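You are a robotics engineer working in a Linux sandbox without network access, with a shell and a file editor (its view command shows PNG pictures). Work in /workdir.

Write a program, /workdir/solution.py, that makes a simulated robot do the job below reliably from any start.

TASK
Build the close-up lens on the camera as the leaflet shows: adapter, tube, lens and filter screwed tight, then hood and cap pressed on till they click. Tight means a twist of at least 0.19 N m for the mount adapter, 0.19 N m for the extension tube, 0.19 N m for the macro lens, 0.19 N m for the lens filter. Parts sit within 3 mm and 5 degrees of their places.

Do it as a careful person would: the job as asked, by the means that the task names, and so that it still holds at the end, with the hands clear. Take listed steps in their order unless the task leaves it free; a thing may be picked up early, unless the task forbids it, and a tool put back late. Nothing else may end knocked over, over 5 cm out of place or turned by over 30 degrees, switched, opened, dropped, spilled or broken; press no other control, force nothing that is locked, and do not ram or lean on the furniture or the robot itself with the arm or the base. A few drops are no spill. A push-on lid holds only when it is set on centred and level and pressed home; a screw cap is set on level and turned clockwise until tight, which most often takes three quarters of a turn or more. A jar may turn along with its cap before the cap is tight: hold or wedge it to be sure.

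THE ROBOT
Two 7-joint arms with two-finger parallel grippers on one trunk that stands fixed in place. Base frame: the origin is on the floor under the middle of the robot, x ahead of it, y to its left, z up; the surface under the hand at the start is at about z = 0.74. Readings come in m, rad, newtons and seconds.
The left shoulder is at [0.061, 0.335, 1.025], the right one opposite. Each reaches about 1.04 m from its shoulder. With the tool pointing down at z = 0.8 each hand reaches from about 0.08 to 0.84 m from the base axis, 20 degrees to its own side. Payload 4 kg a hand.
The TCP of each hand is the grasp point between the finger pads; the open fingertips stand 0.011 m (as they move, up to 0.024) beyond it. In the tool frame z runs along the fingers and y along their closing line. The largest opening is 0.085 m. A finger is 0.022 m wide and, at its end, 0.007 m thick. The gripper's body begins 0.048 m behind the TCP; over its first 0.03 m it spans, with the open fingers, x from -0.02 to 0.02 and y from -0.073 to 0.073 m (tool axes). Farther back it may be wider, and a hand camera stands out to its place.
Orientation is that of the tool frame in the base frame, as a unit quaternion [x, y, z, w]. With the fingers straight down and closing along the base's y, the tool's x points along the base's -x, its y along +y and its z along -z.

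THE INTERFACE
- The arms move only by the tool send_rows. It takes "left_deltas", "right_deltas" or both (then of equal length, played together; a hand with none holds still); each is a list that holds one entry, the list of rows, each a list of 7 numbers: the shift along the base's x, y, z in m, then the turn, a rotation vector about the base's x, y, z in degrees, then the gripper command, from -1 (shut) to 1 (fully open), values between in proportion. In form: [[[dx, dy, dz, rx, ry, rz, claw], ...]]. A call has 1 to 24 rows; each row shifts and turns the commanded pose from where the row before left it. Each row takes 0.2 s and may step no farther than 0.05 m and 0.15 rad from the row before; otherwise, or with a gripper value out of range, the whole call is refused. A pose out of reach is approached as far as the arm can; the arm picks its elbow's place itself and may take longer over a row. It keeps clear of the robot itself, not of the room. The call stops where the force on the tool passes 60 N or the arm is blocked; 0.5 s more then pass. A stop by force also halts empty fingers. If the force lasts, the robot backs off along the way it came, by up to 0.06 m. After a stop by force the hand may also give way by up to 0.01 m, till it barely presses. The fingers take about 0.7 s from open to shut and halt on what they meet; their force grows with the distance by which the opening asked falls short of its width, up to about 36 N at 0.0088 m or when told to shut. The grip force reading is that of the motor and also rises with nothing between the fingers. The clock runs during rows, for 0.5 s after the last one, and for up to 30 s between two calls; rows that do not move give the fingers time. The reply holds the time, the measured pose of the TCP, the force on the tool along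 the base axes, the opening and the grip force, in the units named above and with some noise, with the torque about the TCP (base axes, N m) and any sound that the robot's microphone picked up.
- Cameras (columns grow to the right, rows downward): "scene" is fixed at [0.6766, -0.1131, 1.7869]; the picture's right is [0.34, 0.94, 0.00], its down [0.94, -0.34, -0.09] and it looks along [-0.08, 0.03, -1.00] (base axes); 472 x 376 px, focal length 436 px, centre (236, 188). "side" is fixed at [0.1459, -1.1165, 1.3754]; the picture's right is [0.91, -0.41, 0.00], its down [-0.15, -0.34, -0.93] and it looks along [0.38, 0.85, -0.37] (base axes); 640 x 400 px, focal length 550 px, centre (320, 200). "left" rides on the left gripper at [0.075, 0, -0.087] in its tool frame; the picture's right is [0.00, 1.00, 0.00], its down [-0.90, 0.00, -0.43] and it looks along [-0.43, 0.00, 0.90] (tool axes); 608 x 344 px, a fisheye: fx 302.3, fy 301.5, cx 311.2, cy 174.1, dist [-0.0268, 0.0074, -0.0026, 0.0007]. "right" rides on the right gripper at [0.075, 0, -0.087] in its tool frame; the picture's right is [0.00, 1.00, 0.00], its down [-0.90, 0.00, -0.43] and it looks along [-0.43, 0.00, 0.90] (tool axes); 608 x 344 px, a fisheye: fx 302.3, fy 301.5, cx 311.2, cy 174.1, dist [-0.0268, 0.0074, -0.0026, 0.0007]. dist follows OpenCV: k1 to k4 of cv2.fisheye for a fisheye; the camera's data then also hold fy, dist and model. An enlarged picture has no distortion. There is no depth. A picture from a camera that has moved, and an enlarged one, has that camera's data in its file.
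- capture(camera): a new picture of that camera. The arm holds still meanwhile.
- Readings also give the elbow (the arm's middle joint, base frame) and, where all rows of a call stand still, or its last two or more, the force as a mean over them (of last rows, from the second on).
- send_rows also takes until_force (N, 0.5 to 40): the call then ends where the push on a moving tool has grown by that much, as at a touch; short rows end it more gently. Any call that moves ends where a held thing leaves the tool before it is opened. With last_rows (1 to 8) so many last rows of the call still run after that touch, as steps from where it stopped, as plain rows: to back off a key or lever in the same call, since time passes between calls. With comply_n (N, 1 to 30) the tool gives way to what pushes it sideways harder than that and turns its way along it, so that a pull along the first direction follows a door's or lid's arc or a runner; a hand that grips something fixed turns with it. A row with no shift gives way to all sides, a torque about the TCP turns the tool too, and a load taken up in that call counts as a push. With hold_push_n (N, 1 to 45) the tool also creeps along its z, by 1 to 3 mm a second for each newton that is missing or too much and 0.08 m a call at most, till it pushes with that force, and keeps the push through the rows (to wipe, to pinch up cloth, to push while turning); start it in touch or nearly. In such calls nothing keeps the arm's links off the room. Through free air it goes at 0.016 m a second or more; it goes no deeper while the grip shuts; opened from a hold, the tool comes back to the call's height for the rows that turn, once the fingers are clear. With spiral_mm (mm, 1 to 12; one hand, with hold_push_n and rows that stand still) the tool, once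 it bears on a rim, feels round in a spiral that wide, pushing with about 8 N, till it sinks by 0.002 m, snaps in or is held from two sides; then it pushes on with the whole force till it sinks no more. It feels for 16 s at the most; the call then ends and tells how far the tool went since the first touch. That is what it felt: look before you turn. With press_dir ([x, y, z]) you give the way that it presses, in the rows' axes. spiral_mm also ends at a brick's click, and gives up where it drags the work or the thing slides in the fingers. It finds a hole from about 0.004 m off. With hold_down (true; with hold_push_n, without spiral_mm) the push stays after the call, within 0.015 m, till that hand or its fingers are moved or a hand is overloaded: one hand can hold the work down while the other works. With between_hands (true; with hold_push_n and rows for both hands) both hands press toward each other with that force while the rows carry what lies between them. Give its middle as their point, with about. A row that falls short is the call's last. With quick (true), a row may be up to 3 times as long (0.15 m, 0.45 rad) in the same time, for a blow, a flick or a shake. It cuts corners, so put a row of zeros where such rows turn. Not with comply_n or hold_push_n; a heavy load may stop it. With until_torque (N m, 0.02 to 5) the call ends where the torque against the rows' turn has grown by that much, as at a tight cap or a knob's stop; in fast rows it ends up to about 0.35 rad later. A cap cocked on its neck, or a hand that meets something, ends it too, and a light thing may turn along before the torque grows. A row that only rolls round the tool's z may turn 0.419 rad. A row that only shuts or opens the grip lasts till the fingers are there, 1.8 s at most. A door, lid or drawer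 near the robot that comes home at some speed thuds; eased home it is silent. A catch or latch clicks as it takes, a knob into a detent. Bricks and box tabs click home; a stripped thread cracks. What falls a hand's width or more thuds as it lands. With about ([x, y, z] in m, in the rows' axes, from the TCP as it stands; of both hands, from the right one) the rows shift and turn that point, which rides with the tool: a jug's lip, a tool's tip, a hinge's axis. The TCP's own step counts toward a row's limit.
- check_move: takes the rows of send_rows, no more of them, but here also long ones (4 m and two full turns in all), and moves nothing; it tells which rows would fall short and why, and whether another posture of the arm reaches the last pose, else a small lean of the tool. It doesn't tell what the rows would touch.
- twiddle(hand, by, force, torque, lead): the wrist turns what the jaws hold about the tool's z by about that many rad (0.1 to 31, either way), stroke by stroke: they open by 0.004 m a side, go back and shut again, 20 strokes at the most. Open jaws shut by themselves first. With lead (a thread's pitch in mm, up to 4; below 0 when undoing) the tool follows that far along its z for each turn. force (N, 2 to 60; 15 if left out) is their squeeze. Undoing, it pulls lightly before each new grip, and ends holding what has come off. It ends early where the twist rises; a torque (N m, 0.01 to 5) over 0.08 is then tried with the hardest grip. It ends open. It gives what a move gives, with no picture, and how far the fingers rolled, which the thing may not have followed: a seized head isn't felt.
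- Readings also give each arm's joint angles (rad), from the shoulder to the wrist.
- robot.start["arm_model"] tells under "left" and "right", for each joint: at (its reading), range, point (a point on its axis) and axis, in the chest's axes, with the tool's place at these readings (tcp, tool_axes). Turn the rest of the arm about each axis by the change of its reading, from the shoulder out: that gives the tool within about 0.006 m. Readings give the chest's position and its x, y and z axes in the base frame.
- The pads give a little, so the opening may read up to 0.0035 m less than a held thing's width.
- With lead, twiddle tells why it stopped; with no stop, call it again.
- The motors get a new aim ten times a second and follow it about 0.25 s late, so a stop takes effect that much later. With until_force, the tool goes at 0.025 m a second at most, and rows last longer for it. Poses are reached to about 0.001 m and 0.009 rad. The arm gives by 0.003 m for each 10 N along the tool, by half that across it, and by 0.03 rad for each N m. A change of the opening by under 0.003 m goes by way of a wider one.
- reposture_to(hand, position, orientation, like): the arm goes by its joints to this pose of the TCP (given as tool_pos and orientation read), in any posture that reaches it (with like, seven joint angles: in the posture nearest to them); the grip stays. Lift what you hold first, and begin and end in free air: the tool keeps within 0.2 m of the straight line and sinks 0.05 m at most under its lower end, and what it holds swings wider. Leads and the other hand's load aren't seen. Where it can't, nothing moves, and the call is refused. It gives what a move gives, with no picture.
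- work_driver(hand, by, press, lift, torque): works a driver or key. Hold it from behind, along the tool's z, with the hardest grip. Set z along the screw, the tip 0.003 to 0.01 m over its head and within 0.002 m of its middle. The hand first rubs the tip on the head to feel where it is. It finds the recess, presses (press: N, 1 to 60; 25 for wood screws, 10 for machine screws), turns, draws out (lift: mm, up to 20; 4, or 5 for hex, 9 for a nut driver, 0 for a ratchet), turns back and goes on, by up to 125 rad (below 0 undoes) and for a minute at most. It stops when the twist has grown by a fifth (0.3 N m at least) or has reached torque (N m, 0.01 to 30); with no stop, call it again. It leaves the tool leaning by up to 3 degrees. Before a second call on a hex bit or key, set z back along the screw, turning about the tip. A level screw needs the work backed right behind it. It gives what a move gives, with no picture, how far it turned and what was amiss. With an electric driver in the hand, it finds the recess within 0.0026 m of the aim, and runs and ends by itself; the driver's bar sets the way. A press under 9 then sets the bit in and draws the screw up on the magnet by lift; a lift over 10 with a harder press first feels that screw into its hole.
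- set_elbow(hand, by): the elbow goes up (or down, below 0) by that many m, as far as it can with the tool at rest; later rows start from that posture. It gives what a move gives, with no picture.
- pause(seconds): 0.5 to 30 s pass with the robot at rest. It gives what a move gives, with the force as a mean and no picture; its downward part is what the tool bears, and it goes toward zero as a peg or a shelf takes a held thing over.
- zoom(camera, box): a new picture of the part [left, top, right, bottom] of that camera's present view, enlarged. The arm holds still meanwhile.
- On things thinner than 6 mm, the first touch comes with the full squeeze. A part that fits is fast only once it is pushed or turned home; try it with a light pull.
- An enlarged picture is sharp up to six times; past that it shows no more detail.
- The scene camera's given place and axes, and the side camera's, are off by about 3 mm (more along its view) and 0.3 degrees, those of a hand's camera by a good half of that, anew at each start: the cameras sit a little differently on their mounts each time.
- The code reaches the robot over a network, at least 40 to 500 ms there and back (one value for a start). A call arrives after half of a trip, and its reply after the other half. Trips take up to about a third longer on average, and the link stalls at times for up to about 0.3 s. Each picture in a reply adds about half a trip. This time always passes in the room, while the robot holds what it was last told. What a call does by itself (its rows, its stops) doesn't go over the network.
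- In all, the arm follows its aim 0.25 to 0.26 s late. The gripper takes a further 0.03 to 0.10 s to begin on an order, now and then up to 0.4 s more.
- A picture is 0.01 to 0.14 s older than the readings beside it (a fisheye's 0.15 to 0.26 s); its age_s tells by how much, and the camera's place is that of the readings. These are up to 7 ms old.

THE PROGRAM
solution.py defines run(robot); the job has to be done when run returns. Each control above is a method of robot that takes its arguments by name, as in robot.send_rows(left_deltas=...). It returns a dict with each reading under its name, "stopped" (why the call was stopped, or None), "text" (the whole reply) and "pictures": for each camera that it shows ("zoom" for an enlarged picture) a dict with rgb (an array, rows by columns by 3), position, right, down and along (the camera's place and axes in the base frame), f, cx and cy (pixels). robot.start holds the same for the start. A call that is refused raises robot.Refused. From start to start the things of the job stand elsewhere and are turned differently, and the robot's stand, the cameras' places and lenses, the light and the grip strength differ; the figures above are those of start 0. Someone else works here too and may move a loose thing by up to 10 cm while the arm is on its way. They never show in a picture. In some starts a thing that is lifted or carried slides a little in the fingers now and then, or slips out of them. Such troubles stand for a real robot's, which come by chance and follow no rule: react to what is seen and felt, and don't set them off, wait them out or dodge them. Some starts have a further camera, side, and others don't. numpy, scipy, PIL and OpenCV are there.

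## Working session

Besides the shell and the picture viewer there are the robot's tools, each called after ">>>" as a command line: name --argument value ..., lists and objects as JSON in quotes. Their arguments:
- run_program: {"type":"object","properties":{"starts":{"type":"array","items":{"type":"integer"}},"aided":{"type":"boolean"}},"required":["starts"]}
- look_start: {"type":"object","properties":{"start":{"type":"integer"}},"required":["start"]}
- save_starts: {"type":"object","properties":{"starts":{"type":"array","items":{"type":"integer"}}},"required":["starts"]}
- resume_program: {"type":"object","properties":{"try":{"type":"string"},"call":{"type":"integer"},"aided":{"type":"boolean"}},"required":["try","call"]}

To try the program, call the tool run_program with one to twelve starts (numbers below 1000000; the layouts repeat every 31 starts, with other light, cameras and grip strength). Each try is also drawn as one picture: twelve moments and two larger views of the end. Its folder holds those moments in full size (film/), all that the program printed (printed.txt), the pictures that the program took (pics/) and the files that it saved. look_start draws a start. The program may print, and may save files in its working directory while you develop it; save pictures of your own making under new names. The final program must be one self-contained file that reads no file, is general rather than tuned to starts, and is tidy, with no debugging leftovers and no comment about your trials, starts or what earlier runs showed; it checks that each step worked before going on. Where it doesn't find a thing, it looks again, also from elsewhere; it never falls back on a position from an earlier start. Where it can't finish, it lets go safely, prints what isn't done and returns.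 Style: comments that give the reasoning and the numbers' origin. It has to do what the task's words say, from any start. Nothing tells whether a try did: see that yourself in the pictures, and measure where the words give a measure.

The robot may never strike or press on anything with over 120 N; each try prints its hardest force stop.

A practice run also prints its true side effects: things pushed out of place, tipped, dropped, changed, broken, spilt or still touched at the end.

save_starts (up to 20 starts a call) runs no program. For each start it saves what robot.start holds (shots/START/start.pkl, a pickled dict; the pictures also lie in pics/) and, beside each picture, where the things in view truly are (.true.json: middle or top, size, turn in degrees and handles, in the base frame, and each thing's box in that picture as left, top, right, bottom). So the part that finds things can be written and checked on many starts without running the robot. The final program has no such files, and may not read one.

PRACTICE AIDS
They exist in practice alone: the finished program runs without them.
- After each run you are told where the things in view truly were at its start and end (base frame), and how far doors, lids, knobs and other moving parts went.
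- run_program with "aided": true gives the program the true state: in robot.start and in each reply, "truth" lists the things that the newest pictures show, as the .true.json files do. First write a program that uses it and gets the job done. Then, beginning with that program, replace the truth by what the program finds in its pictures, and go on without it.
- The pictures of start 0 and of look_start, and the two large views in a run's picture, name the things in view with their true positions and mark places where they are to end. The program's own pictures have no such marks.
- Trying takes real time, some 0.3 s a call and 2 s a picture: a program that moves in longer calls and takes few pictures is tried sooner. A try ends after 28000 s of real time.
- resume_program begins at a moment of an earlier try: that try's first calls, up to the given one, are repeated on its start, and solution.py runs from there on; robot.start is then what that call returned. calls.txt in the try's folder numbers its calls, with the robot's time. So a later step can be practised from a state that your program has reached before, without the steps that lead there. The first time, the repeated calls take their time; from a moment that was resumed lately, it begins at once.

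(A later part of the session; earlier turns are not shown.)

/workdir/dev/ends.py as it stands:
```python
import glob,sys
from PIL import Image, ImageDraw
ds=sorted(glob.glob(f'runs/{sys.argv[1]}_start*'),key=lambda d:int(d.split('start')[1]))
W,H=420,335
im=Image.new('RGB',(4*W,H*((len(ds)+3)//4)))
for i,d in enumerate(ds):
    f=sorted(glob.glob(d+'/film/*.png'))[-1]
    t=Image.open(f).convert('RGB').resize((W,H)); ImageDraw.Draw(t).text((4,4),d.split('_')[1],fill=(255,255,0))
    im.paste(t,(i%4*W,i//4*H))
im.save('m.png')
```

>>> run_program --starts '[186,187,188,189,190,191,192,193,194,195,196]'

```text
start 186: the program ran to its end; ended at 1148 s after 405 calls; force stops 0; side effects: none; picture: runs/023_start186/film.png
truly, at the start (base frame, m): mount adapter middle [0.541, -0.14, 0.76], turned 50.0 degrees; extension tube middle [0.654, 0.175, 0.767], turned 81.0 degrees; macro lens middle [0.669, -0.253, 0.782], turned -80.0 degrees; lens filter middle [0.573, 0.04, 0.757], turned 89.0 degrees; lens hood middle [0.758, -0.077, 0.766], turned 85.0 degrees; hood cap middle [0.75, -0.16, 0.758], turned 86.0 degrees; studio camera middle [0.659, -0.058, 0.775], turned -90.0 degrees; lens parts board middle [0.65, -0.07, 0.761], turned -90.0 degrees
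truly, at the end (base frame, m): mount adapter middle [0.646, -0.07, 0.801], turned -20.0 degrees; extension tube middle [0.646, -0.07, 0.822], turned 129.0 degrees; macro lens middle [0.646, -0.07, 0.865], turned 133.0 degrees; lens filter middle [0.646, -0.07, 0.899], turned 90.0 degrees; lens hood middle [0.646, -0.07, 0.916], turned 45.0 degrees; hood cap middle [0.645, -0.07, 0.935], turned 46.0 degrees; yellow t-shirt middle [0.635, 0.51, 0.774]
The mount adapter is on.
The extension tube is on.
Setback: the macro lens is no longer where it was
The macro lens is on.
The lens filter is on.
The lens hood is on.
The hood cap is on.

start 187: the program ran to its end; ended at 1072 s after 403 calls; force stops 0; side effects: none; picture: runs/023_start187/film.png
truly, at the start (base frame, m): mount adapter middle [0.751, -0.221, 0.76], turned -90.0 degrees; extension tube middle [0.636, -0.256, 0.767], turned 137.0 degrees; macro lens middle [0.76, -0.075, 0.782], turned -151.0 degrees; lens filter middle [0.55, -0.045, 0.757], turned 23.0 degrees; lens hood middle [0.633, 0.109, 0.766], turned -172.0 degrees; hood cap middle [0.563, -0.424, 0.757], turned 154.0 degrees; studio camera middle [0.659, -0.108, 0.775], turned -90.0 degrees; lens parts board middle [0.65, -0.12, 0.761], turned -90.0 degrees
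truly, at the end (base frame, m): mount adapter middle [0.646, -0.119, 0.801], turned -46.0 degrees; extension tube middle [0.646, -0.119, 0.822], turned 125.0 degrees; macro lens middle [0.646, -0.119, 0.865], turned -154.0 degrees; lens filter middle [0.646, -0.119, 0.899], turned 16.0 degrees; lens hood middle [0.646, -0.119, 0.916], turned 148.0 degrees; hood cap middle [0.646, -0.119, 0.934], turned 51.0 degrees; yellow t-shirt middle [0.635, 0.46, 0.774]
Setback: the mount adapter is no longer where it was
The mount adapter is on.
The extension tube is on.
The macro lens is on.
The lens filter is on.
The lens hood is on.
The hood cap is on.

start 188: the program ran to its end; ended at 1147 s after 400 calls; force stops 0; side effects: none; picture: runs/023_start188/film.png
truly, at the start (base frame, m): mount adapter middle [0.451, 0.087, 0.749], turned 122.0 degrees; extension tube middle [0.715, -0.004, 0.767], turned -126.0 degrees; macro lens middle [0.559, -0.059, 0.782], turned -50.0 degrees; lens filter middle [0.728, 0.28, 0.755], turned -89.0 degrees; lens hood middle [0.732, 0.083, 0.763], turned -93.0 degrees; hood cap middle [0.715, -0.102, 0.758], turned 100.0 degrees; studio camera middle [0.609, 0.092, 0.775], turned -90.0 degrees; lens parts board middle [0.6, 0.08, 0.761], turned -90.0 degrees; red t-shirt middle [0.594, -0.49, 0.774]
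truly, at the end (base frame, m): mount adapter middle [0.596, 0.08, 0.801], turned -28.0 degrees; extension tube middle [0.596, 0.08, 0.822], turned -164.0 degrees; macro lens middle [0.596, 0.08, 0.865], turned -157.0 degrees; lens filter middle [0.596, 0.08, 0.899], turned -72.0 degrees; lens hood middle [0.596, 0.08, 0.916], turned -93.0 degrees; hood cap middle [0.596, 0.08, 0.934], turned 120.0 degrees; red t-shirt middle [0.594, -0.49, 0.774]; yellow t-shirt middle [0.585, 0.659, 0.774]
The mount adapter is on.
The extension tube is on.
The macro lens is on.
The lens filter is on.
The lens hood is on.
The hood cap is on.

start 189: the program ran to its end; ended at 1158 s after 383 calls; force stops 0; side effects: none; picture: runs/023_start189/film.png
truly, at the start (base frame, m): mount adapter middle [0.72, -0.228, 0.76], turned 134.0 degrees; extension tube middle [0.569, 0.149, 0.764], turned 56.0 degrees; macro lens middle [0.846, -0.061, 0.774], turned 14.0 degrees; lens filter middle [0.52, -0.035, 0.746], turned -58.0 degrees; lens hood middle [0.698, 0.028, 0.766], turned 174.0 degrees; hood cap middle [0.721, -0.357, 0.758], turned -68.0 degrees; yellow t-shirt middle [0.685, 0.46, 0.774]; studio camera middle [0.709, -0.108, 0.775], turned -90.0 degrees; lens parts board middle [0.7, -0.12, 0.761], turned -90.0 degrees
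truly, at the end (base frame, m): mount adapter middle [0.696, -0.12, 0.801], turned 13.0 degrees; extension tube middle [0.696, -0.12, 0.822], turned 172.0 degrees; macro lens middle [0.696, -0.12, 0.865], turned 66.0 degrees; lens filter middle [0.696, -0.12, 0.899], turned 157.0 degrees; lens hood middle [0.696, -0.12, 0.916], turned 133.0 degrees; hood cap middle [0.696, -0.12, 0.935], turned -157.0 degrees
The mount adapter is on.
The extension tube is on.
The macro lens is on.
The lens filter is on.
The lens hood is on.
The hood cap is on.

start 190: the program ran to its end; ended at 141 s after 70 calls; force stops 0; side effects: none; picture: runs/023_start190/film.png
truly, at the start (base frame, m): mount adapter middle [0.692, -0.163, 0.76], turned 43.0 degrees; extension tube middle [0.744, 0.302, 0.767], turned -116.0 degrees; macro lens middle [0.58, -0.159, 0.782], turned -102.0 degrees; lens filter middle [0.573, 0.01, 0.757], turned 33.0 degrees; lens hood middle [0.564, 0.129, 0.766], turned -63.0 degrees; hood cap middle [0.683, 0.02, 0.758], turned 132.0 degrees; studio camera middle [0.659, 0.142, 0.775], turned -90.0 degrees; lens parts board middle [0.65, 0.13, 0.761], turned -90.0 degrees; red t-shirt middle [0.644, -0.439, 0.774]
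truly, at the end (base frame, m): mount adapter middle [0.692, -0.163, 0.76], turned 43.0 degrees; extension tube middle [0.744, 0.302, 0.767], turned -116.0 degrees; macro lens middle [0.58, -0.159, 0.782], turned -102.0 degrees; lens filter middle [0.573, 0.01, 0.757], turned 33.0 degrees; lens hood middle [0.564, 0.129, 0.766], turned -63.0 degrees; hood cap middle [0.683, 0.02, 0.758], turned 132.0 degrees; red t-shirt middle [0.644, -0.439, 0.774]
Stopped: the mount adapter is threaded on a post of the board's handle and cannot come off. Not done: mount adapter, extension tube, macro lens, lens filter, lens hood, hood cap

start 191: the program ran to its end; ended at 1179 s after 390 calls; force stops 0; side effects: none; picture: runs/023_start191/film.png
truly, at the start (base frame, m): mount adapter middle [0.456, 0.146, 0.752], turned 49.0 degrees; extension tube middle [0.698, 0.254, 0.767], turned -88.0 degrees; macro lens middle [0.647, -0.175, 0.782], turned -144.0 degrees; lens filter middle [0.566, 0.199, 0.757], turned -52.0 degrees; lens hood middle [0.74, 0.114, 0.761], turned -122.0 degrees; hood cap middle [0.544, -0.132, 0.758], turned -99.0 degrees; studio camera middle [0.609, -0.008, 0.775], turned -90.0 degrees; lens parts board middle [0.6, -0.02, 0.761], turned -90.0 degrees; yellow t-shirt middle [0.585, 0.559, 0.774]; close-up lens leaflet middle [0.896, -0.13, 0.873], turned -88.0 degrees
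truly, at the end (base frame, m): mount adapter middle [0.595, -0.021, 0.801], turned 49.0 degrees; extension tube middle [0.595, -0.021, 0.822], turned 58.0 degrees; macro lens middle [0.595, -0.021, 0.865], turned -138.0 degrees; lens filter middle [0.595, -0.021, 0.899], turned -93.0 degrees; lens hood middle [0.595, -0.021, 0.916], turned -113.0 degrees; hood cap middle [0.595, -0.021, 0.935], turned 131.0 degrees; yellow t-shirt middle [0.585, 0.559, 0.774]; red t-shirt middle [0.594, -0.589, 0.774]
The mount adapter is on.
The extension tube is on.
The macro lens is on.
The lens filter is on.
The lens hood is on.
The hood cap is on.

start 192: the program ran to its end; ended at 1206 s after 421 calls; force stops 0; side effects: none; picture: runs/023_start192/film.png
truly, at the start (base frame, m): mount adapter middle [0.5, -0.171, 0.76], turned 16.0 degrees; extension tube middle [0.46, 0.114, 0.762], turned -9.0 degrees; macro lens middle [0.707, -0.22, 0.782], turned 33.0 degrees; lens filter middle [0.642, 0.133, 0.757], turned 74.0 degrees; lens hood middle [0.709, -0.081, 0.766], turned -62.0 degrees; hood cap middle [0.609, -0.256, 0.758], turned -144.0 degrees; studio camera middle [0.609, -0.058, 0.775], turned -90.0 degrees; lens parts board middle [0.6, -0.07, 0.761], turned -90.0 degrees
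truly, at the end (base frame, m): mount adapter middle [0.596, -0.07, 0.801], turned -45.0 degrees; extension tube middle [0.596, -0.07, 0.822], turned 169.0 degrees; macro lens middle [0.596, -0.07, 0.865], turned -98.0 degrees; lens filter middle [0.596, -0.07, 0.899], turned 166.0 degrees; lens hood middle [0.596, -0.07, 0.916], turned -22.0 degrees; hood cap middle [0.596, -0.07, 0.934], turned -164.0 degrees; yellow t-shirt middle [0.585, 0.509, 0.774]; red t-shirt middle [0.594, -0.639, 0.774]
The mount adapter is on.
The extension tube is on.
Setback: the macro lens is no longer where it was
The macro lens is on.
The lens filter is on.
The lens hood is on.
The hood cap is on.

start 193: the program ran to its end; ended at 1174 s after 388 calls; force stops 0; side effects: none; picture: runs/023_start193/film.png
truly, at the start (base frame, m): mount adapter middle [0.635, -0.075, 0.76], turned 137.0 degrees; extension tube middle [0.514, 0.173, 0.763], turned 19.0 degrees; macro lens middle [0.543, -0.039, 0.782], turned 89.0 degrees; lens filter middle [0.78, 0.033, 0.754], turned -116.0 degrees; lens hood middle [0.551, 0.057, 0.766], turned 100.0 degrees; hood cap middle [0.721, -0.142, 0.758], turned -86.0 degrees; studio camera middle [0.659, 0.042, 0.775], turned -90.0 degrees; lens parts board middle [0.65, 0.03, 0.761], turned -90.0 degrees; red t-shirt middle [0.644, -0.539, 0.774]
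truly, at the end (base frame, m): mount adapter middle [0.646, 0.031, 0.801], turned -173.0 degrees; extension tube middle [0.646, 0.031, 0.822], turned -141.0 degrees; macro lens middle [0.646, 0.031, 0.865], turned -52.0 degrees; lens filter middle [0.646, 0.031, 0.899], turned 161.0 degrees; lens hood middle [0.646, 0.031, 0.916], turned -110.0 degrees; hood cap middle [0.646, 0.031, 0.934], turned -135.0 degrees; red t-shirt middle [0.644, -0.539, 0.774]; yellow t-shirt middle [0.635, 0.61, 0.774]
The mount adapter is on.
The extension tube is on.
The macro lens is on.
The lens filter is on.
The lens hood is on.
The hood cap is on.

start 194: the program ran to its end; ended at 129 s after 70 calls; force stops 0; side effects: none; picture: runs/023_start194/film.png
truly, at the start (base frame, m): mount adapter middle [0.646, -0.214, 0.76], turned 41.0 degrees; extension tube middle [0.45, 0.136, 0.756], turned -119.0 degrees; macro lens middle [0.444, 0.056, 0.771], turned 9.0 degrees; lens filter middle [0.525, 0.281, 0.757], turned -117.0 degrees; lens hood middle [0.731, 0.077, 0.763], turned -118.0 degrees; hood cap middle [0.685, -0.098, 0.758], turned -172.0 degrees; studio camera middle [0.609, 0.092, 0.775], turned -90.0 degrees; lens parts board middle [0.6, 0.08, 0.761], turned -90.0 degrees
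truly, at the end (base frame, m): mount adapter middle [0.646, -0.214, 0.76], turned 41.0 degrees; extension tube middle [0.45, 0.136, 0.756], turned -119.0 degrees; macro lens middle [0.444, 0.056, 0.771], turned 9.0 degrees; lens filter middle [0.525, 0.281, 0.757], turned -117.0 degrees; lens hood middle [0.731, 0.077, 0.763], turned -118.0 degrees; hood cap middle [0.685, -0.098, 0.758], turned -172.0 degrees; red t-shirt middle [0.594, -0.489, 0.774]; yellow t-shirt middle [0.585, 0.659, 0.774]
Stopped: the mount adapter is threaded on a post of the board's handle and cannot come off. Not done: mount adapter, extension tube, macro lens, lens filter, lens hood, hood cap

start 195: the program ran to its end; ended at 1191 s after 376 calls; force stops 0; side effects: none; picture: runs/023_start195/film.png
truly, at the start (base frame, m): mount adapter middle [0.484, -0.16, 0.76], turned -104.0 degrees; extension tube middle [0.518, 0.194, 0.763], turned -130.0 degrees; macro lens middle [0.775, -0.172, 0.776], turned 96.0 degrees; lens filter middle [0.646, -0.002, 0.757], turned -179.0 degrees; lens hood middle [0.647, 0.13, 0.766], turned -12.0 degrees; hood cap middle [0.732, -0.327, 0.754], turned 99.0 degrees; studio camera middle [0.609, -0.108, 0.775], turned -90.0 degrees; lens parts board middle [0.6, -0.12, 0.761], turned -90.0 degrees
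truly, at the end (base frame, m): mount adapter middle [0.596, -0.12, 0.801], turned 175.0 degrees; extension tube middle [0.596, -0.12, 0.822], turned 160.0 degrees; macro lens middle [0.596, -0.12, 0.865], turned -162.0 degrees; lens filter middle [0.596, -0.12, 0.899], turned 80.0 degrees; lens hood middle [0.596, -0.12, 0.916], turned -42.0 degrees; hood cap middle [0.596, -0.12, 0.934], turned 101.0 degrees; yellow t-shirt middle [0.585, 0.459, 0.774]
The mount adapter is on.
The extension tube is on.
The macro lens is on.
The lens filter is on.
The lens hood is on.
The hood cap is on.

start 196: the program ran to its end; ended at 1120 s after 387 calls; force stops 0; side effects: none; picture: runs/023_start196/film.png
truly, at the start (base frame, m): mount adapter middle [0.5, -0.232, 0.749], turned 91.0 degrees; extension tube middle [0.76, -0.172, 0.767], turned 47.0 degrees; macro lens middle [0.549, -0.051, 0.782], turned 111.0 degrees; lens filter middle [0.526, 0.204, 0.756], turned 106.0 degrees; lens hood middle [0.752, 0.131, 0.766], turned 25.0 degrees; hood cap middle [0.537, -0.149, 0.758], turned -34.0 degrees; studio camera middle [0.659, -0.058, 0.775], turned -90.0 degrees; lens parts board middle [0.65, -0.07, 0.761], turned -90.0 degrees
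truly, at the end (base frame, m): mount adapter middle [0.646, -0.07, 0.801], turned 90.0 degrees; extension tube middle [0.646, -0.07, 0.822], turned 32.0 degrees; macro lens middle [0.646, -0.07, 0.865], turned 0.0 degrees; lens filter middle [0.646, -0.07, 0.899], turned -42.0 degrees; lens hood middle [0.646, -0.07, 0.916], turned 47.0 degrees; hood cap middle [0.646, -0.07, 0.935], turned 155.0 degrees; yellow t-shirt middle [0.635, 0.51, 0.774]
The mount adapter is on.
The extension tube is on.
The macro lens is on.
The lens filter is on.
The lens hood is on.
The hood cap is on.
```

```bash
cd /workdir && ls -d runs/02[3-9]_* | tr '\n' ' ' && echo && cmp solution.py runs/023_start186/solution.py && echo same-as-run && cmp solution.py dev/sol.py && echo same-as-src && python3 dev/ends.py 023 && tail -12 runs/023_start186/calls.txt | cut -c1-200
```

```text
runs/023_start186 runs/023_start187 runs/023_start188 runs/023_start189 runs/023_start190 runs/023_start191 runs/023_start192 runs/023_start193 runs/023_start194 runs/023_start195 runs/023_start196 
same-as-run
same-as-src
394 1127.4 s send_rows
395 1129.0 s send_rows
396 1129.5 s check_move
397 1131.8 s send_rows
398 1132.0 s zoom
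399 1132.5 s check_move
400 1138.1 s send_rows
401 1139.0 s send_rows
402 1139.3 s zoom
403 1141.2 s check_move
404 1146.7 s send_rows
405 1148.1 s send_rows
```

View /workdir/m.png

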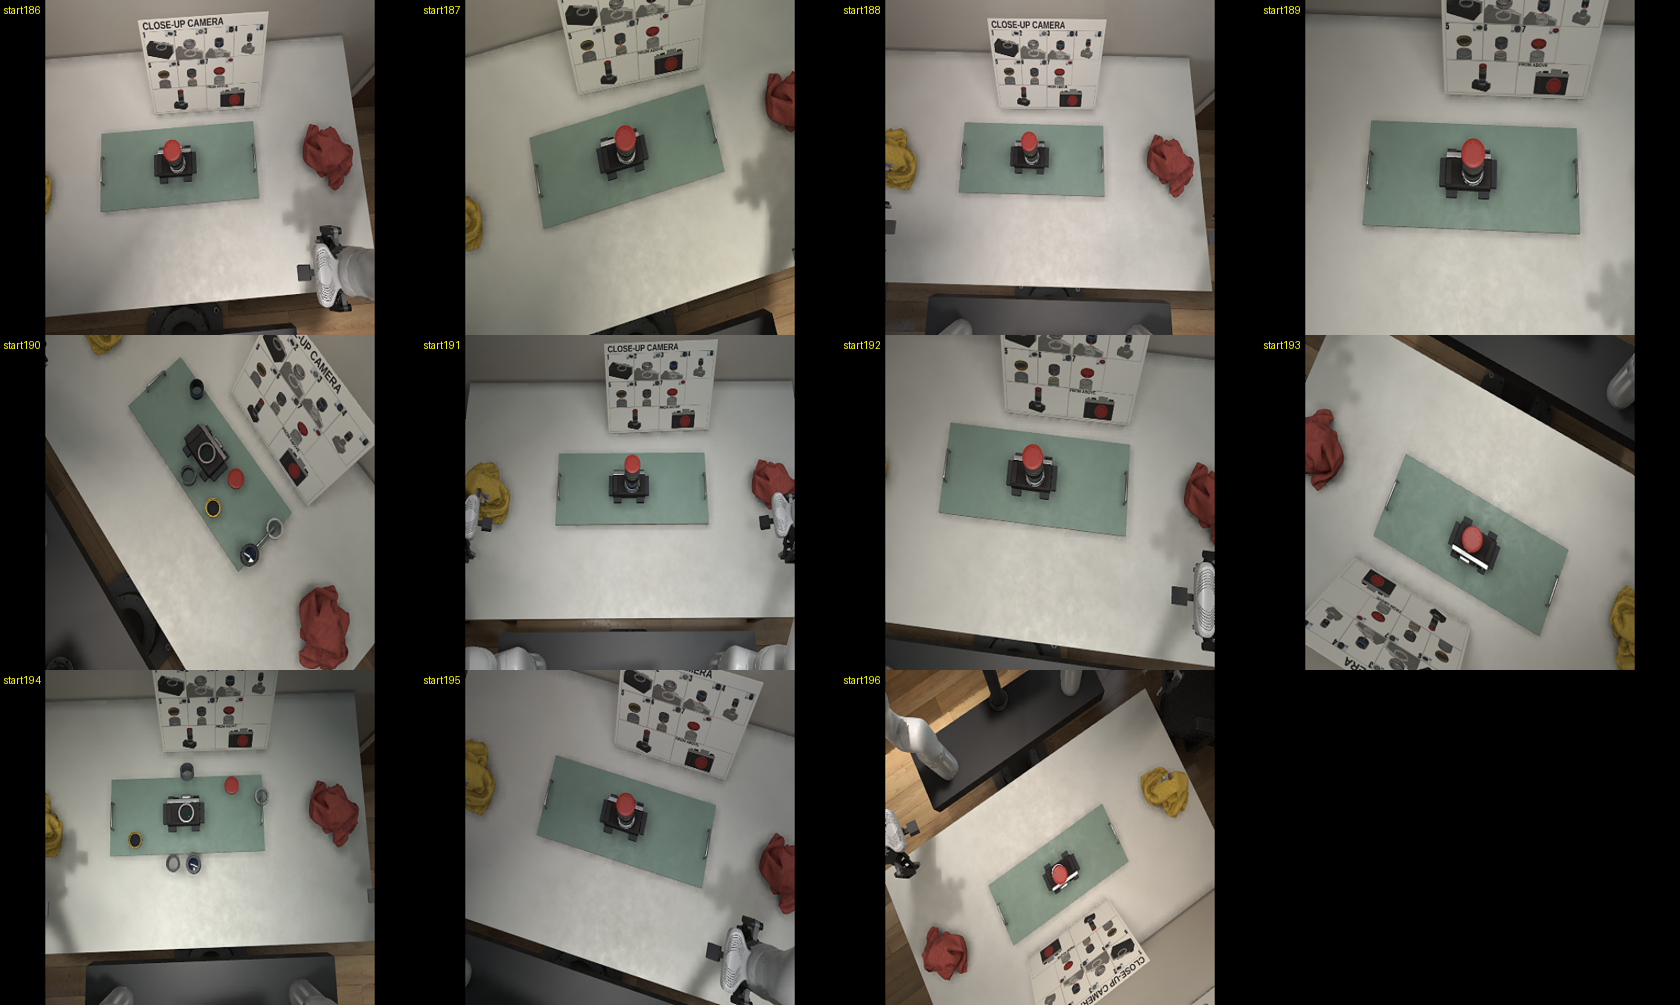

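>>> run_program --starts '[197,198,199,200,201,202,203,204,205,206]'

```text
start 197: the program ran to its end; ended at 1315 s after 481 calls; force stops 0; side effects: none; picture: runs/024_start197/film.png
truly, at the start (base frame, m): mount adapter middle [0.744, -0.102, 0.752], turned 154.0 degrees; extension tube middle [0.46, 0.043, 0.762], turned 15.0 degrees; macro lens middle [0.558, -0.272, 0.782], turned -13.0 degrees; lens filter middle [0.476, 0.156, 0.756], turned -138.0 degrees; lens hood middle [0.504, 0.271, 0.766], turned -152.0 degrees; hood cap middle [0.542, -0.143, 0.758], turned 170.0 degrees; studio camera middle [0.609, -0.008, 0.775], turned -90.0 degrees; lens parts board middle [0.6, -0.02, 0.761], turned -90.0 degrees
truly, at the end (base frame, m): mount adapter middle [0.596, -0.019, 0.801], turned 154.0 degrees; extension tube middle [0.596, -0.019, 0.822], turned -170.0 degrees; macro lens middle [0.596, -0.019, 0.865], turned -145.0 degrees; lens filter middle [0.596, -0.019, 0.899], turned 39.0 degrees; lens hood middle [0.596, -0.019, 0.916], turned 147.0 degrees; hood cap middle [0.596, -0.019, 0.934], turned 31.0 degrees; yellow t-shirt middle [0.585, 0.559, 0.774]; red t-shirt middle [0.594, -0.589, 0.774]
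The mount adapter is on.
The extension tube is on.
The macro lens is on.
The lens filter is on.
Setback: the lens hood is no longer where it was
Setback: the lens hood slipped out of the left hand
The lens hood is on.
The hood cap is on.

start 198: the program ran to its end; ended at 1179 s after 390 calls; force stops 0; side effects: none; picture: runs/024_start198/film.png
truly, at the start (base frame, m): mount adapter middle [0.467, -0.047, 0.756], turned 155.0 degrees; extension tube middle [0.743, 0.327, 0.759], turned -55.0 degrees; macro lens middle [0.453, -0.148, 0.776], turned -94.0 degrees; lens filter middle [0.589, 0.268, 0.757], turned 135.0 degrees; lens hood middle [0.707, 0.191, 0.766], turned 15.0 degrees; hood cap middle [0.637, -0.055, 0.758], turned 136.0 degrees; studio camera middle [0.609, 0.092, 0.775], turned -90.0 degrees; lens parts board middle [0.6, 0.08, 0.761], turned -90.0 degrees; red t-shirt middle [0.594, -0.489, 0.774]
truly, at the end (base frame, m): mount adapter middle [0.596, 0.08, 0.801], turned 163.0 degrees; extension tube middle [0.596, 0.08, 0.822], turned -51.0 degrees; macro lens middle [0.596, 0.08, 0.865], turned -63.0 degrees; lens filter middle [0.596, 0.08, 0.899], turned 83.0 degrees; lens hood middle [0.596, 0.08, 0.916], turned -156.0 degrees; hood cap middle [0.596, 0.08, 0.935], turned 28.0 degrees; red t-shirt middle [0.594, -0.489, 0.774]; yellow t-shirt middle [0.585, 0.659, 0.774]
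The mount adapter is on.
The extension tube is on.
The macro lens is on.
The lens filter is on.
The lens hood is on.
The hood cap is on.

start 199: the program ran to its end; ended at 1113 s after 390 calls; force stops 0; side effects: none; picture: runs/024_start199/film.png
truly, at the start (base frame, m): mount adapter middle [0.47, -0.229, 0.757], turned -119.0 degrees; extension tube middle [0.469, 0.033, 0.764], turned -147.0 degrees; macro lens middle [0.772, 0.027, 0.776], turned 78.0 degrees; lens filter middle [0.521, -0.142, 0.757], turned 9.0 degrees; lens hood middle [0.529, 0.231, 0.766], turned 50.0 degrees; hood cap middle [0.745, -0.182, 0.75], turned -108.0 degrees; studio camera middle [0.609, -0.008, 0.775], turned -90.0 degrees; lens parts board middle [0.6, -0.02, 0.761], turned -90.0 degrees
truly, at the end (base frame, m): mount adapter middle [0.596, -0.021, 0.801], turned 108.0 degrees; extension tube middle [0.596, -0.021, 0.822], turned 30.0 degrees; macro lens middle [0.596, -0.021, 0.865], turned -33.0 degrees; lens filter middle [0.596, -0.021, 0.899], turned -99.0 degrees; lens hood middle [0.596, -0.021, 0.916], turned -90.0 degrees; hood cap middle [0.596, -0.021, 0.935], turned -108.0 degrees; yellow t-shirt middle [0.585, 0.559, 0.774]; red t-shirt middle [0.594, -0.59, 0.774]
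The mount adapter is on.
The extension tube is on.
The macro lens is on.
The lens filter is on.
The lens hood is on.
The hood cap is on.

start 200: the program ran to its end; ended at 1221 s after 400 calls; force stops 0; side effects: none; picture: runs/024_start200/film.png
truly, at the start (base frame, m): mount adapter middle [0.649, -0.106, 0.76], turned 36.0 degrees; extension tube middle [0.677, 0.342, 0.767], turned 46.0 degrees; macro lens middle [0.485, -0.128, 0.782], turned -92.0 degrees; lens filter middle [0.546, 0.422, 0.746], turned 179.0 degrees; lens hood middle [0.492, 0.152, 0.766], turned 21.0 degrees; hood cap middle [0.498, -0.004, 0.758], turned 4.0 degrees; studio camera middle [0.609, 0.092, 0.775], turned -90.0 degrees; lens parts board middle [0.6, 0.08, 0.761], turned -90.0 degrees
truly, at the end (base frame, m): mount adapter middle [0.596, 0.08, 0.801], turned 1.0 degrees; extension tube middle [0.596, 0.08, 0.822], turned -113.0 degrees; macro lens middle [0.596, 0.08, 0.865], turned -175.0 degrees; lens filter middle [0.596, 0.08, 0.899], turned 120.0 degrees; lens hood middle [0.596, 0.08, 0.916], turned -129.0 degrees; hood cap middle [0.596, 0.08, 0.934], turned -16.0 degrees; red t-shirt middle [0.594, -0.489, 0.774]; yellow t-shirt middle [0.585, 0.659, 0.774]
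The mount adapter is on.
The extension tube is on.
The macro lens is on.
Setback: the lens filter is no longer where it was
The lens filter is on.
The lens hood is on.
The hood cap is on.

start 201: the program ran to its end; ended at 1259 s after 474 calls; force stops 0; side effects: none; picture: runs/024_start201/film.png
truly, at the start (base frame, m): mount adapter middle [0.671, 0.249, 0.76], turned -42.0 degrees; extension tube middle [0.761, -0.013, 0.767], turned -30.0 degrees; macro lens middle [0.625, -0.146, 0.782], turned -39.0 degrees; lens filter middle [0.678, 0.329, 0.757], turned -179.0 degrees; lens hood middle [0.787, 0.289, 0.762], turned -120.0 degrees; hood cap middle [0.505, 0.04, 0.75], turned 35.0 degrees; studio camera middle [0.659, 0.092, 0.775], turned -90.0 degrees; lens parts board middle [0.65, 0.08, 0.761], turned -90.0 degrees; yellow t-shirt middle [0.635, 0.66, 0.774]; red t-shirt middle [0.644, -0.489, 0.774]
truly, at the end (base frame, m): mount adapter middle [0.646, 0.08, 0.801], turned -177.0 degrees; extension tube middle [0.646, 0.08, 0.822], turned -56.0 degrees; macro lens middle [0.646, 0.08, 0.865], turned 13.0 degrees; lens filter middle [0.646, 0.08, 0.899], turned 128.0 degrees; lens hood middle [0.646, 0.08, 0.916], turned -122.0 degrees; hood cap middle [0.645, 0.081, 0.935], turned -116.0 degrees; red t-shirt middle [0.644, -0.489, 0.774]
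Setback: the mount adapter is no longer where it was
The mount adapter is on.
The extension tube is on.
Setback: the macro lens slipped out of the right hand
The macro lens is on.
The lens filter is on.
The lens hood is on.
The hood cap is on.

start 202: the program ran to its end; ended at 1633 s after 674 calls; force stops 0; side effects: none; picture: runs/024_start202/film.png
truly, at the start (base frame, m): mount adapter middle [0.622, -0.26, 0.76], turned 158.0 degrees; extension tube middle [0.515, 0.166, 0.763], turned 9.0 degrees; macro lens middle [0.741, -0.117, 0.782], turned -3.0 degrees; lens filter middle [0.725, 0.103, 0.757], turned -166.0 degrees; lens hood middle [0.64, 0.108, 0.766], turned 90.0 degrees; hood cap middle [0.553, 0.033, 0.758], turned -80.0 degrees; studio camera middle [0.659, -0.008, 0.775], turned -90.0 degrees; lens parts board middle [0.65, -0.02, 0.761], turned -90.0 degrees
truly, at the end (base frame, m): mount adapter middle [0.645, -0.02, 0.801], turned 137.0 degrees; extension tube middle [0.645, -0.02, 0.822], turned -164.0 degrees; macro lens middle [0.645, -0.02, 0.865], turned -112.0 degrees; lens filter middle [0.645, -0.02, 0.899], turned 138.0 degrees; lens hood middle [0.645, -0.02, 0.916], turned 170.0 degrees; hood cap middle [0.645, -0.02, 0.934], turned 160.0 degrees; yellow t-shirt middle [0.635, 0.56, 0.774]; red t-shirt middle [0.644, -0.589, 0.774]
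Setback: the mount adapter slipped out of the right hand
The mount adapter is on.
Setback: the extension tube slipped out of the right hand
The extension tube is on.
Setback: the macro lens slipped out of the right hand
The macro lens is on.
The lens filter is on.
The lens hood is on.
The hood cap is on.

start 203: the program ran to its end; ended at 1185 s after 391 calls; force stops 0; side effects: none; picture: runs/024_start203/film.png
truly, at the start (base frame, m): mount adapter middle [0.652, -0.317, 0.76], turned -4.0 degrees; extension tube middle [0.519, 0.121, 0.764], turned -117.0 degrees; macro lens middle [0.728, -0.17, 0.782], turned 152.0 degrees; lens filter middle [0.637, 0.105, 0.757], turned 104.0 degrees; lens hood middle [0.8, 0.175, 0.755], turned 41.0 degrees; hood cap middle [0.578, -0.324, 0.757], turned 0.0 degrees; studio camera middle [0.659, -0.008, 0.775], turned -90.0 degrees; lens parts board middle [0.65, -0.02, 0.761], turned -90.0 degrees
truly, at the end (base frame, m): mount adapter middle [0.646, -0.02, 0.801], turned -94.0 degrees; extension tube middle [0.646, -0.02, 0.822], turned 59.0 degrees; macro lens middle [0.646, -0.02, 0.865], turned 153.0 degrees; lens filter middle [0.645, -0.02, 0.899], turned -164.0 degrees; lens hood middle [0.645, -0.02, 0.916], turned 51.0 degrees; hood cap middle [0.645, -0.02, 0.935], turned 79.0 degrees; yellow t-shirt middle [0.635, 0.56, 0.774]; red t-shirt middle [0.644, -0.589, 0.774]
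The mount adapter is on.
The extension tube is on.
The macro lens is on.
The lens filter is on.
The lens hood is on.
The hood cap is on.

start 204: the program ran to its end; ended at 1035 s after 377 calls; force stops 0; side effects: none; picture: runs/024_start204/film.png
truly, at the start (base frame, m): mount adapter middle [0.644, 0.089, 0.76], turned -175.0 degrees; extension tube middle [0.73, 0.101, 0.767], turned 127.0 degrees; macro lens middle [0.75, -0.225, 0.782], turned 110.0 degrees; lens filter middle [0.459, -0.275, 0.746], turned 112.0 degrees; lens hood middle [0.795, -0.032, 0.758], turned -1.0 degrees; hood cap middle [0.497, -0.153, 0.747], turned -62.0 degrees; studio camera middle [0.659, -0.058, 0.775], turned -90.0 degrees; lens parts board middle [0.65, -0.07, 0.761], turned -90.0 degrees
truly, at the end (base frame, m): mount adapter middle [0.645, -0.07, 0.801], turned 146.0 degrees; extension tube middle [0.645, -0.07, 0.822], turned 147.0 degrees; macro lens middle [0.645, -0.07, 0.865], turned 80.0 degrees; lens filter middle [0.645, -0.07, 0.899], turned 102.0 degrees; lens hood middle [0.645, -0.07, 0.916], turned -1.0 degrees; hood cap middle [0.645, -0.07, 0.934], turned 97.0 degrees; yellow t-shirt middle [0.635, 0.51, 0.774]
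The mount adapter is on.
The extension tube is on.
The macro lens is on.
The lens filter is on.
The lens hood is on.
The hood cap is on.

start 205: the program ran to its end; ended at 1179 s after 426 calls; force stops 0; side effects: none; picture: runs/024_start205/film.png
truly, at the start (base frame, m): mount adapter middle [0.467, -0.11, 0.756], turned -176.0 degrees; extension tube middle [0.732, 0.089, 0.763], turned 162.0 degrees; macro lens middle [0.759, 0.173, 0.777], turned 95.0 degrees; lens filter middle [0.664, 0.303, 0.757], turned 1.0 degrees; lens hood middle [0.46, 0.274, 0.761], turned 13.0 degrees; hood cap middle [0.595, -0.144, 0.758], turned 46.0 degrees; studio camera middle [0.609, 0.092, 0.775], turned -90.0 degrees; lens parts board middle [0.6, 0.08, 0.761], turned -90.0 degrees; close-up lens leaflet middle [0.879, 0.006, 0.873], turned -90.0 degrees; yellow t-shirt middle [0.585, 0.659, 0.774]
truly, at the end (base frame, m): mount adapter middle [0.595, 0.081, 0.801], turned 177.0 degrees; extension tube middle [0.595, 0.081, 0.822], turned 36.0 degrees; macro lens middle [0.595, 0.081, 0.865], turned -8.0 degrees; lens filter middle [0.595, 0.081, 0.899], turned -108.0 degrees; lens hood middle [0.595, 0.081, 0.916], turned -117.0 degrees; hood cap middle [0.595, 0.081, 0.934], turned 86.0 degrees; red t-shirt middle [0.594, -0.49, 0.774]; yellow t-shirt middle [0.585, 0.659, 0.774]
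Setback: the mount adapter slipped out of the left hand
The mount adapter is on.
The extension tube is on.
The macro lens is on.
The lens filter is on.
The lens hood is on.
The hood cap is on.

start 206: the program ran to its end; ended at 1101 s after 382 calls; force stops 0; side effects: none; picture: runs/024_start206/film.png
truly, at the start (base frame, m): mount adapter middle [0.656, -0.033, 0.76], turned 101.0 degrees; extension tube middle [0.736, 0.12, 0.763], turned 83.0 degrees; macro lens middle [0.717, -0.127, 0.782], turned 131.0 degrees; lens filter middle [0.488, 0.176, 0.757], turned -158.0 degrees; lens hood middle [0.441, 0.056, 0.755], turned -126.0 degrees; hood cap middle [0.739, 0.009, 0.753], turned -16.0 degrees; studio camera middle [0.609, 0.092, 0.775], turned -90.0 degrees; lens parts board middle [0.6, 0.08, 0.761], turned -90.0 degrees; red t-shirt middle [0.594, -0.489, 0.774]
truly, at the end (base frame, m): mount adapter middle [0.596, 0.081, 0.801], turned -51.0 degrees; extension tube middle [0.596, 0.081, 0.822], turned -49.0 degrees; macro lens middle [0.596, 0.081, 0.865], turned 169.0 degrees; lens filter middle [0.596, 0.081, 0.899], turned 42.0 degrees; lens hood middle [0.596, 0.081, 0.916], turned 104.0 degrees; hood cap middle [0.596, 0.081, 0.934], turned 6.0 degrees; red t-shirt middle [0.594, -0.489, 0.774]; yellow t-shirt middle [0.585, 0.659, 0.774]
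The mount adapter is on.
The extension tube is on.
The macro lens is on.
The lens filter is on.
The lens hood is on.
The hood cap is on.
```

```bash
cd /workdir && python3 dev/ends.py 024
```

```text
(no output)
```

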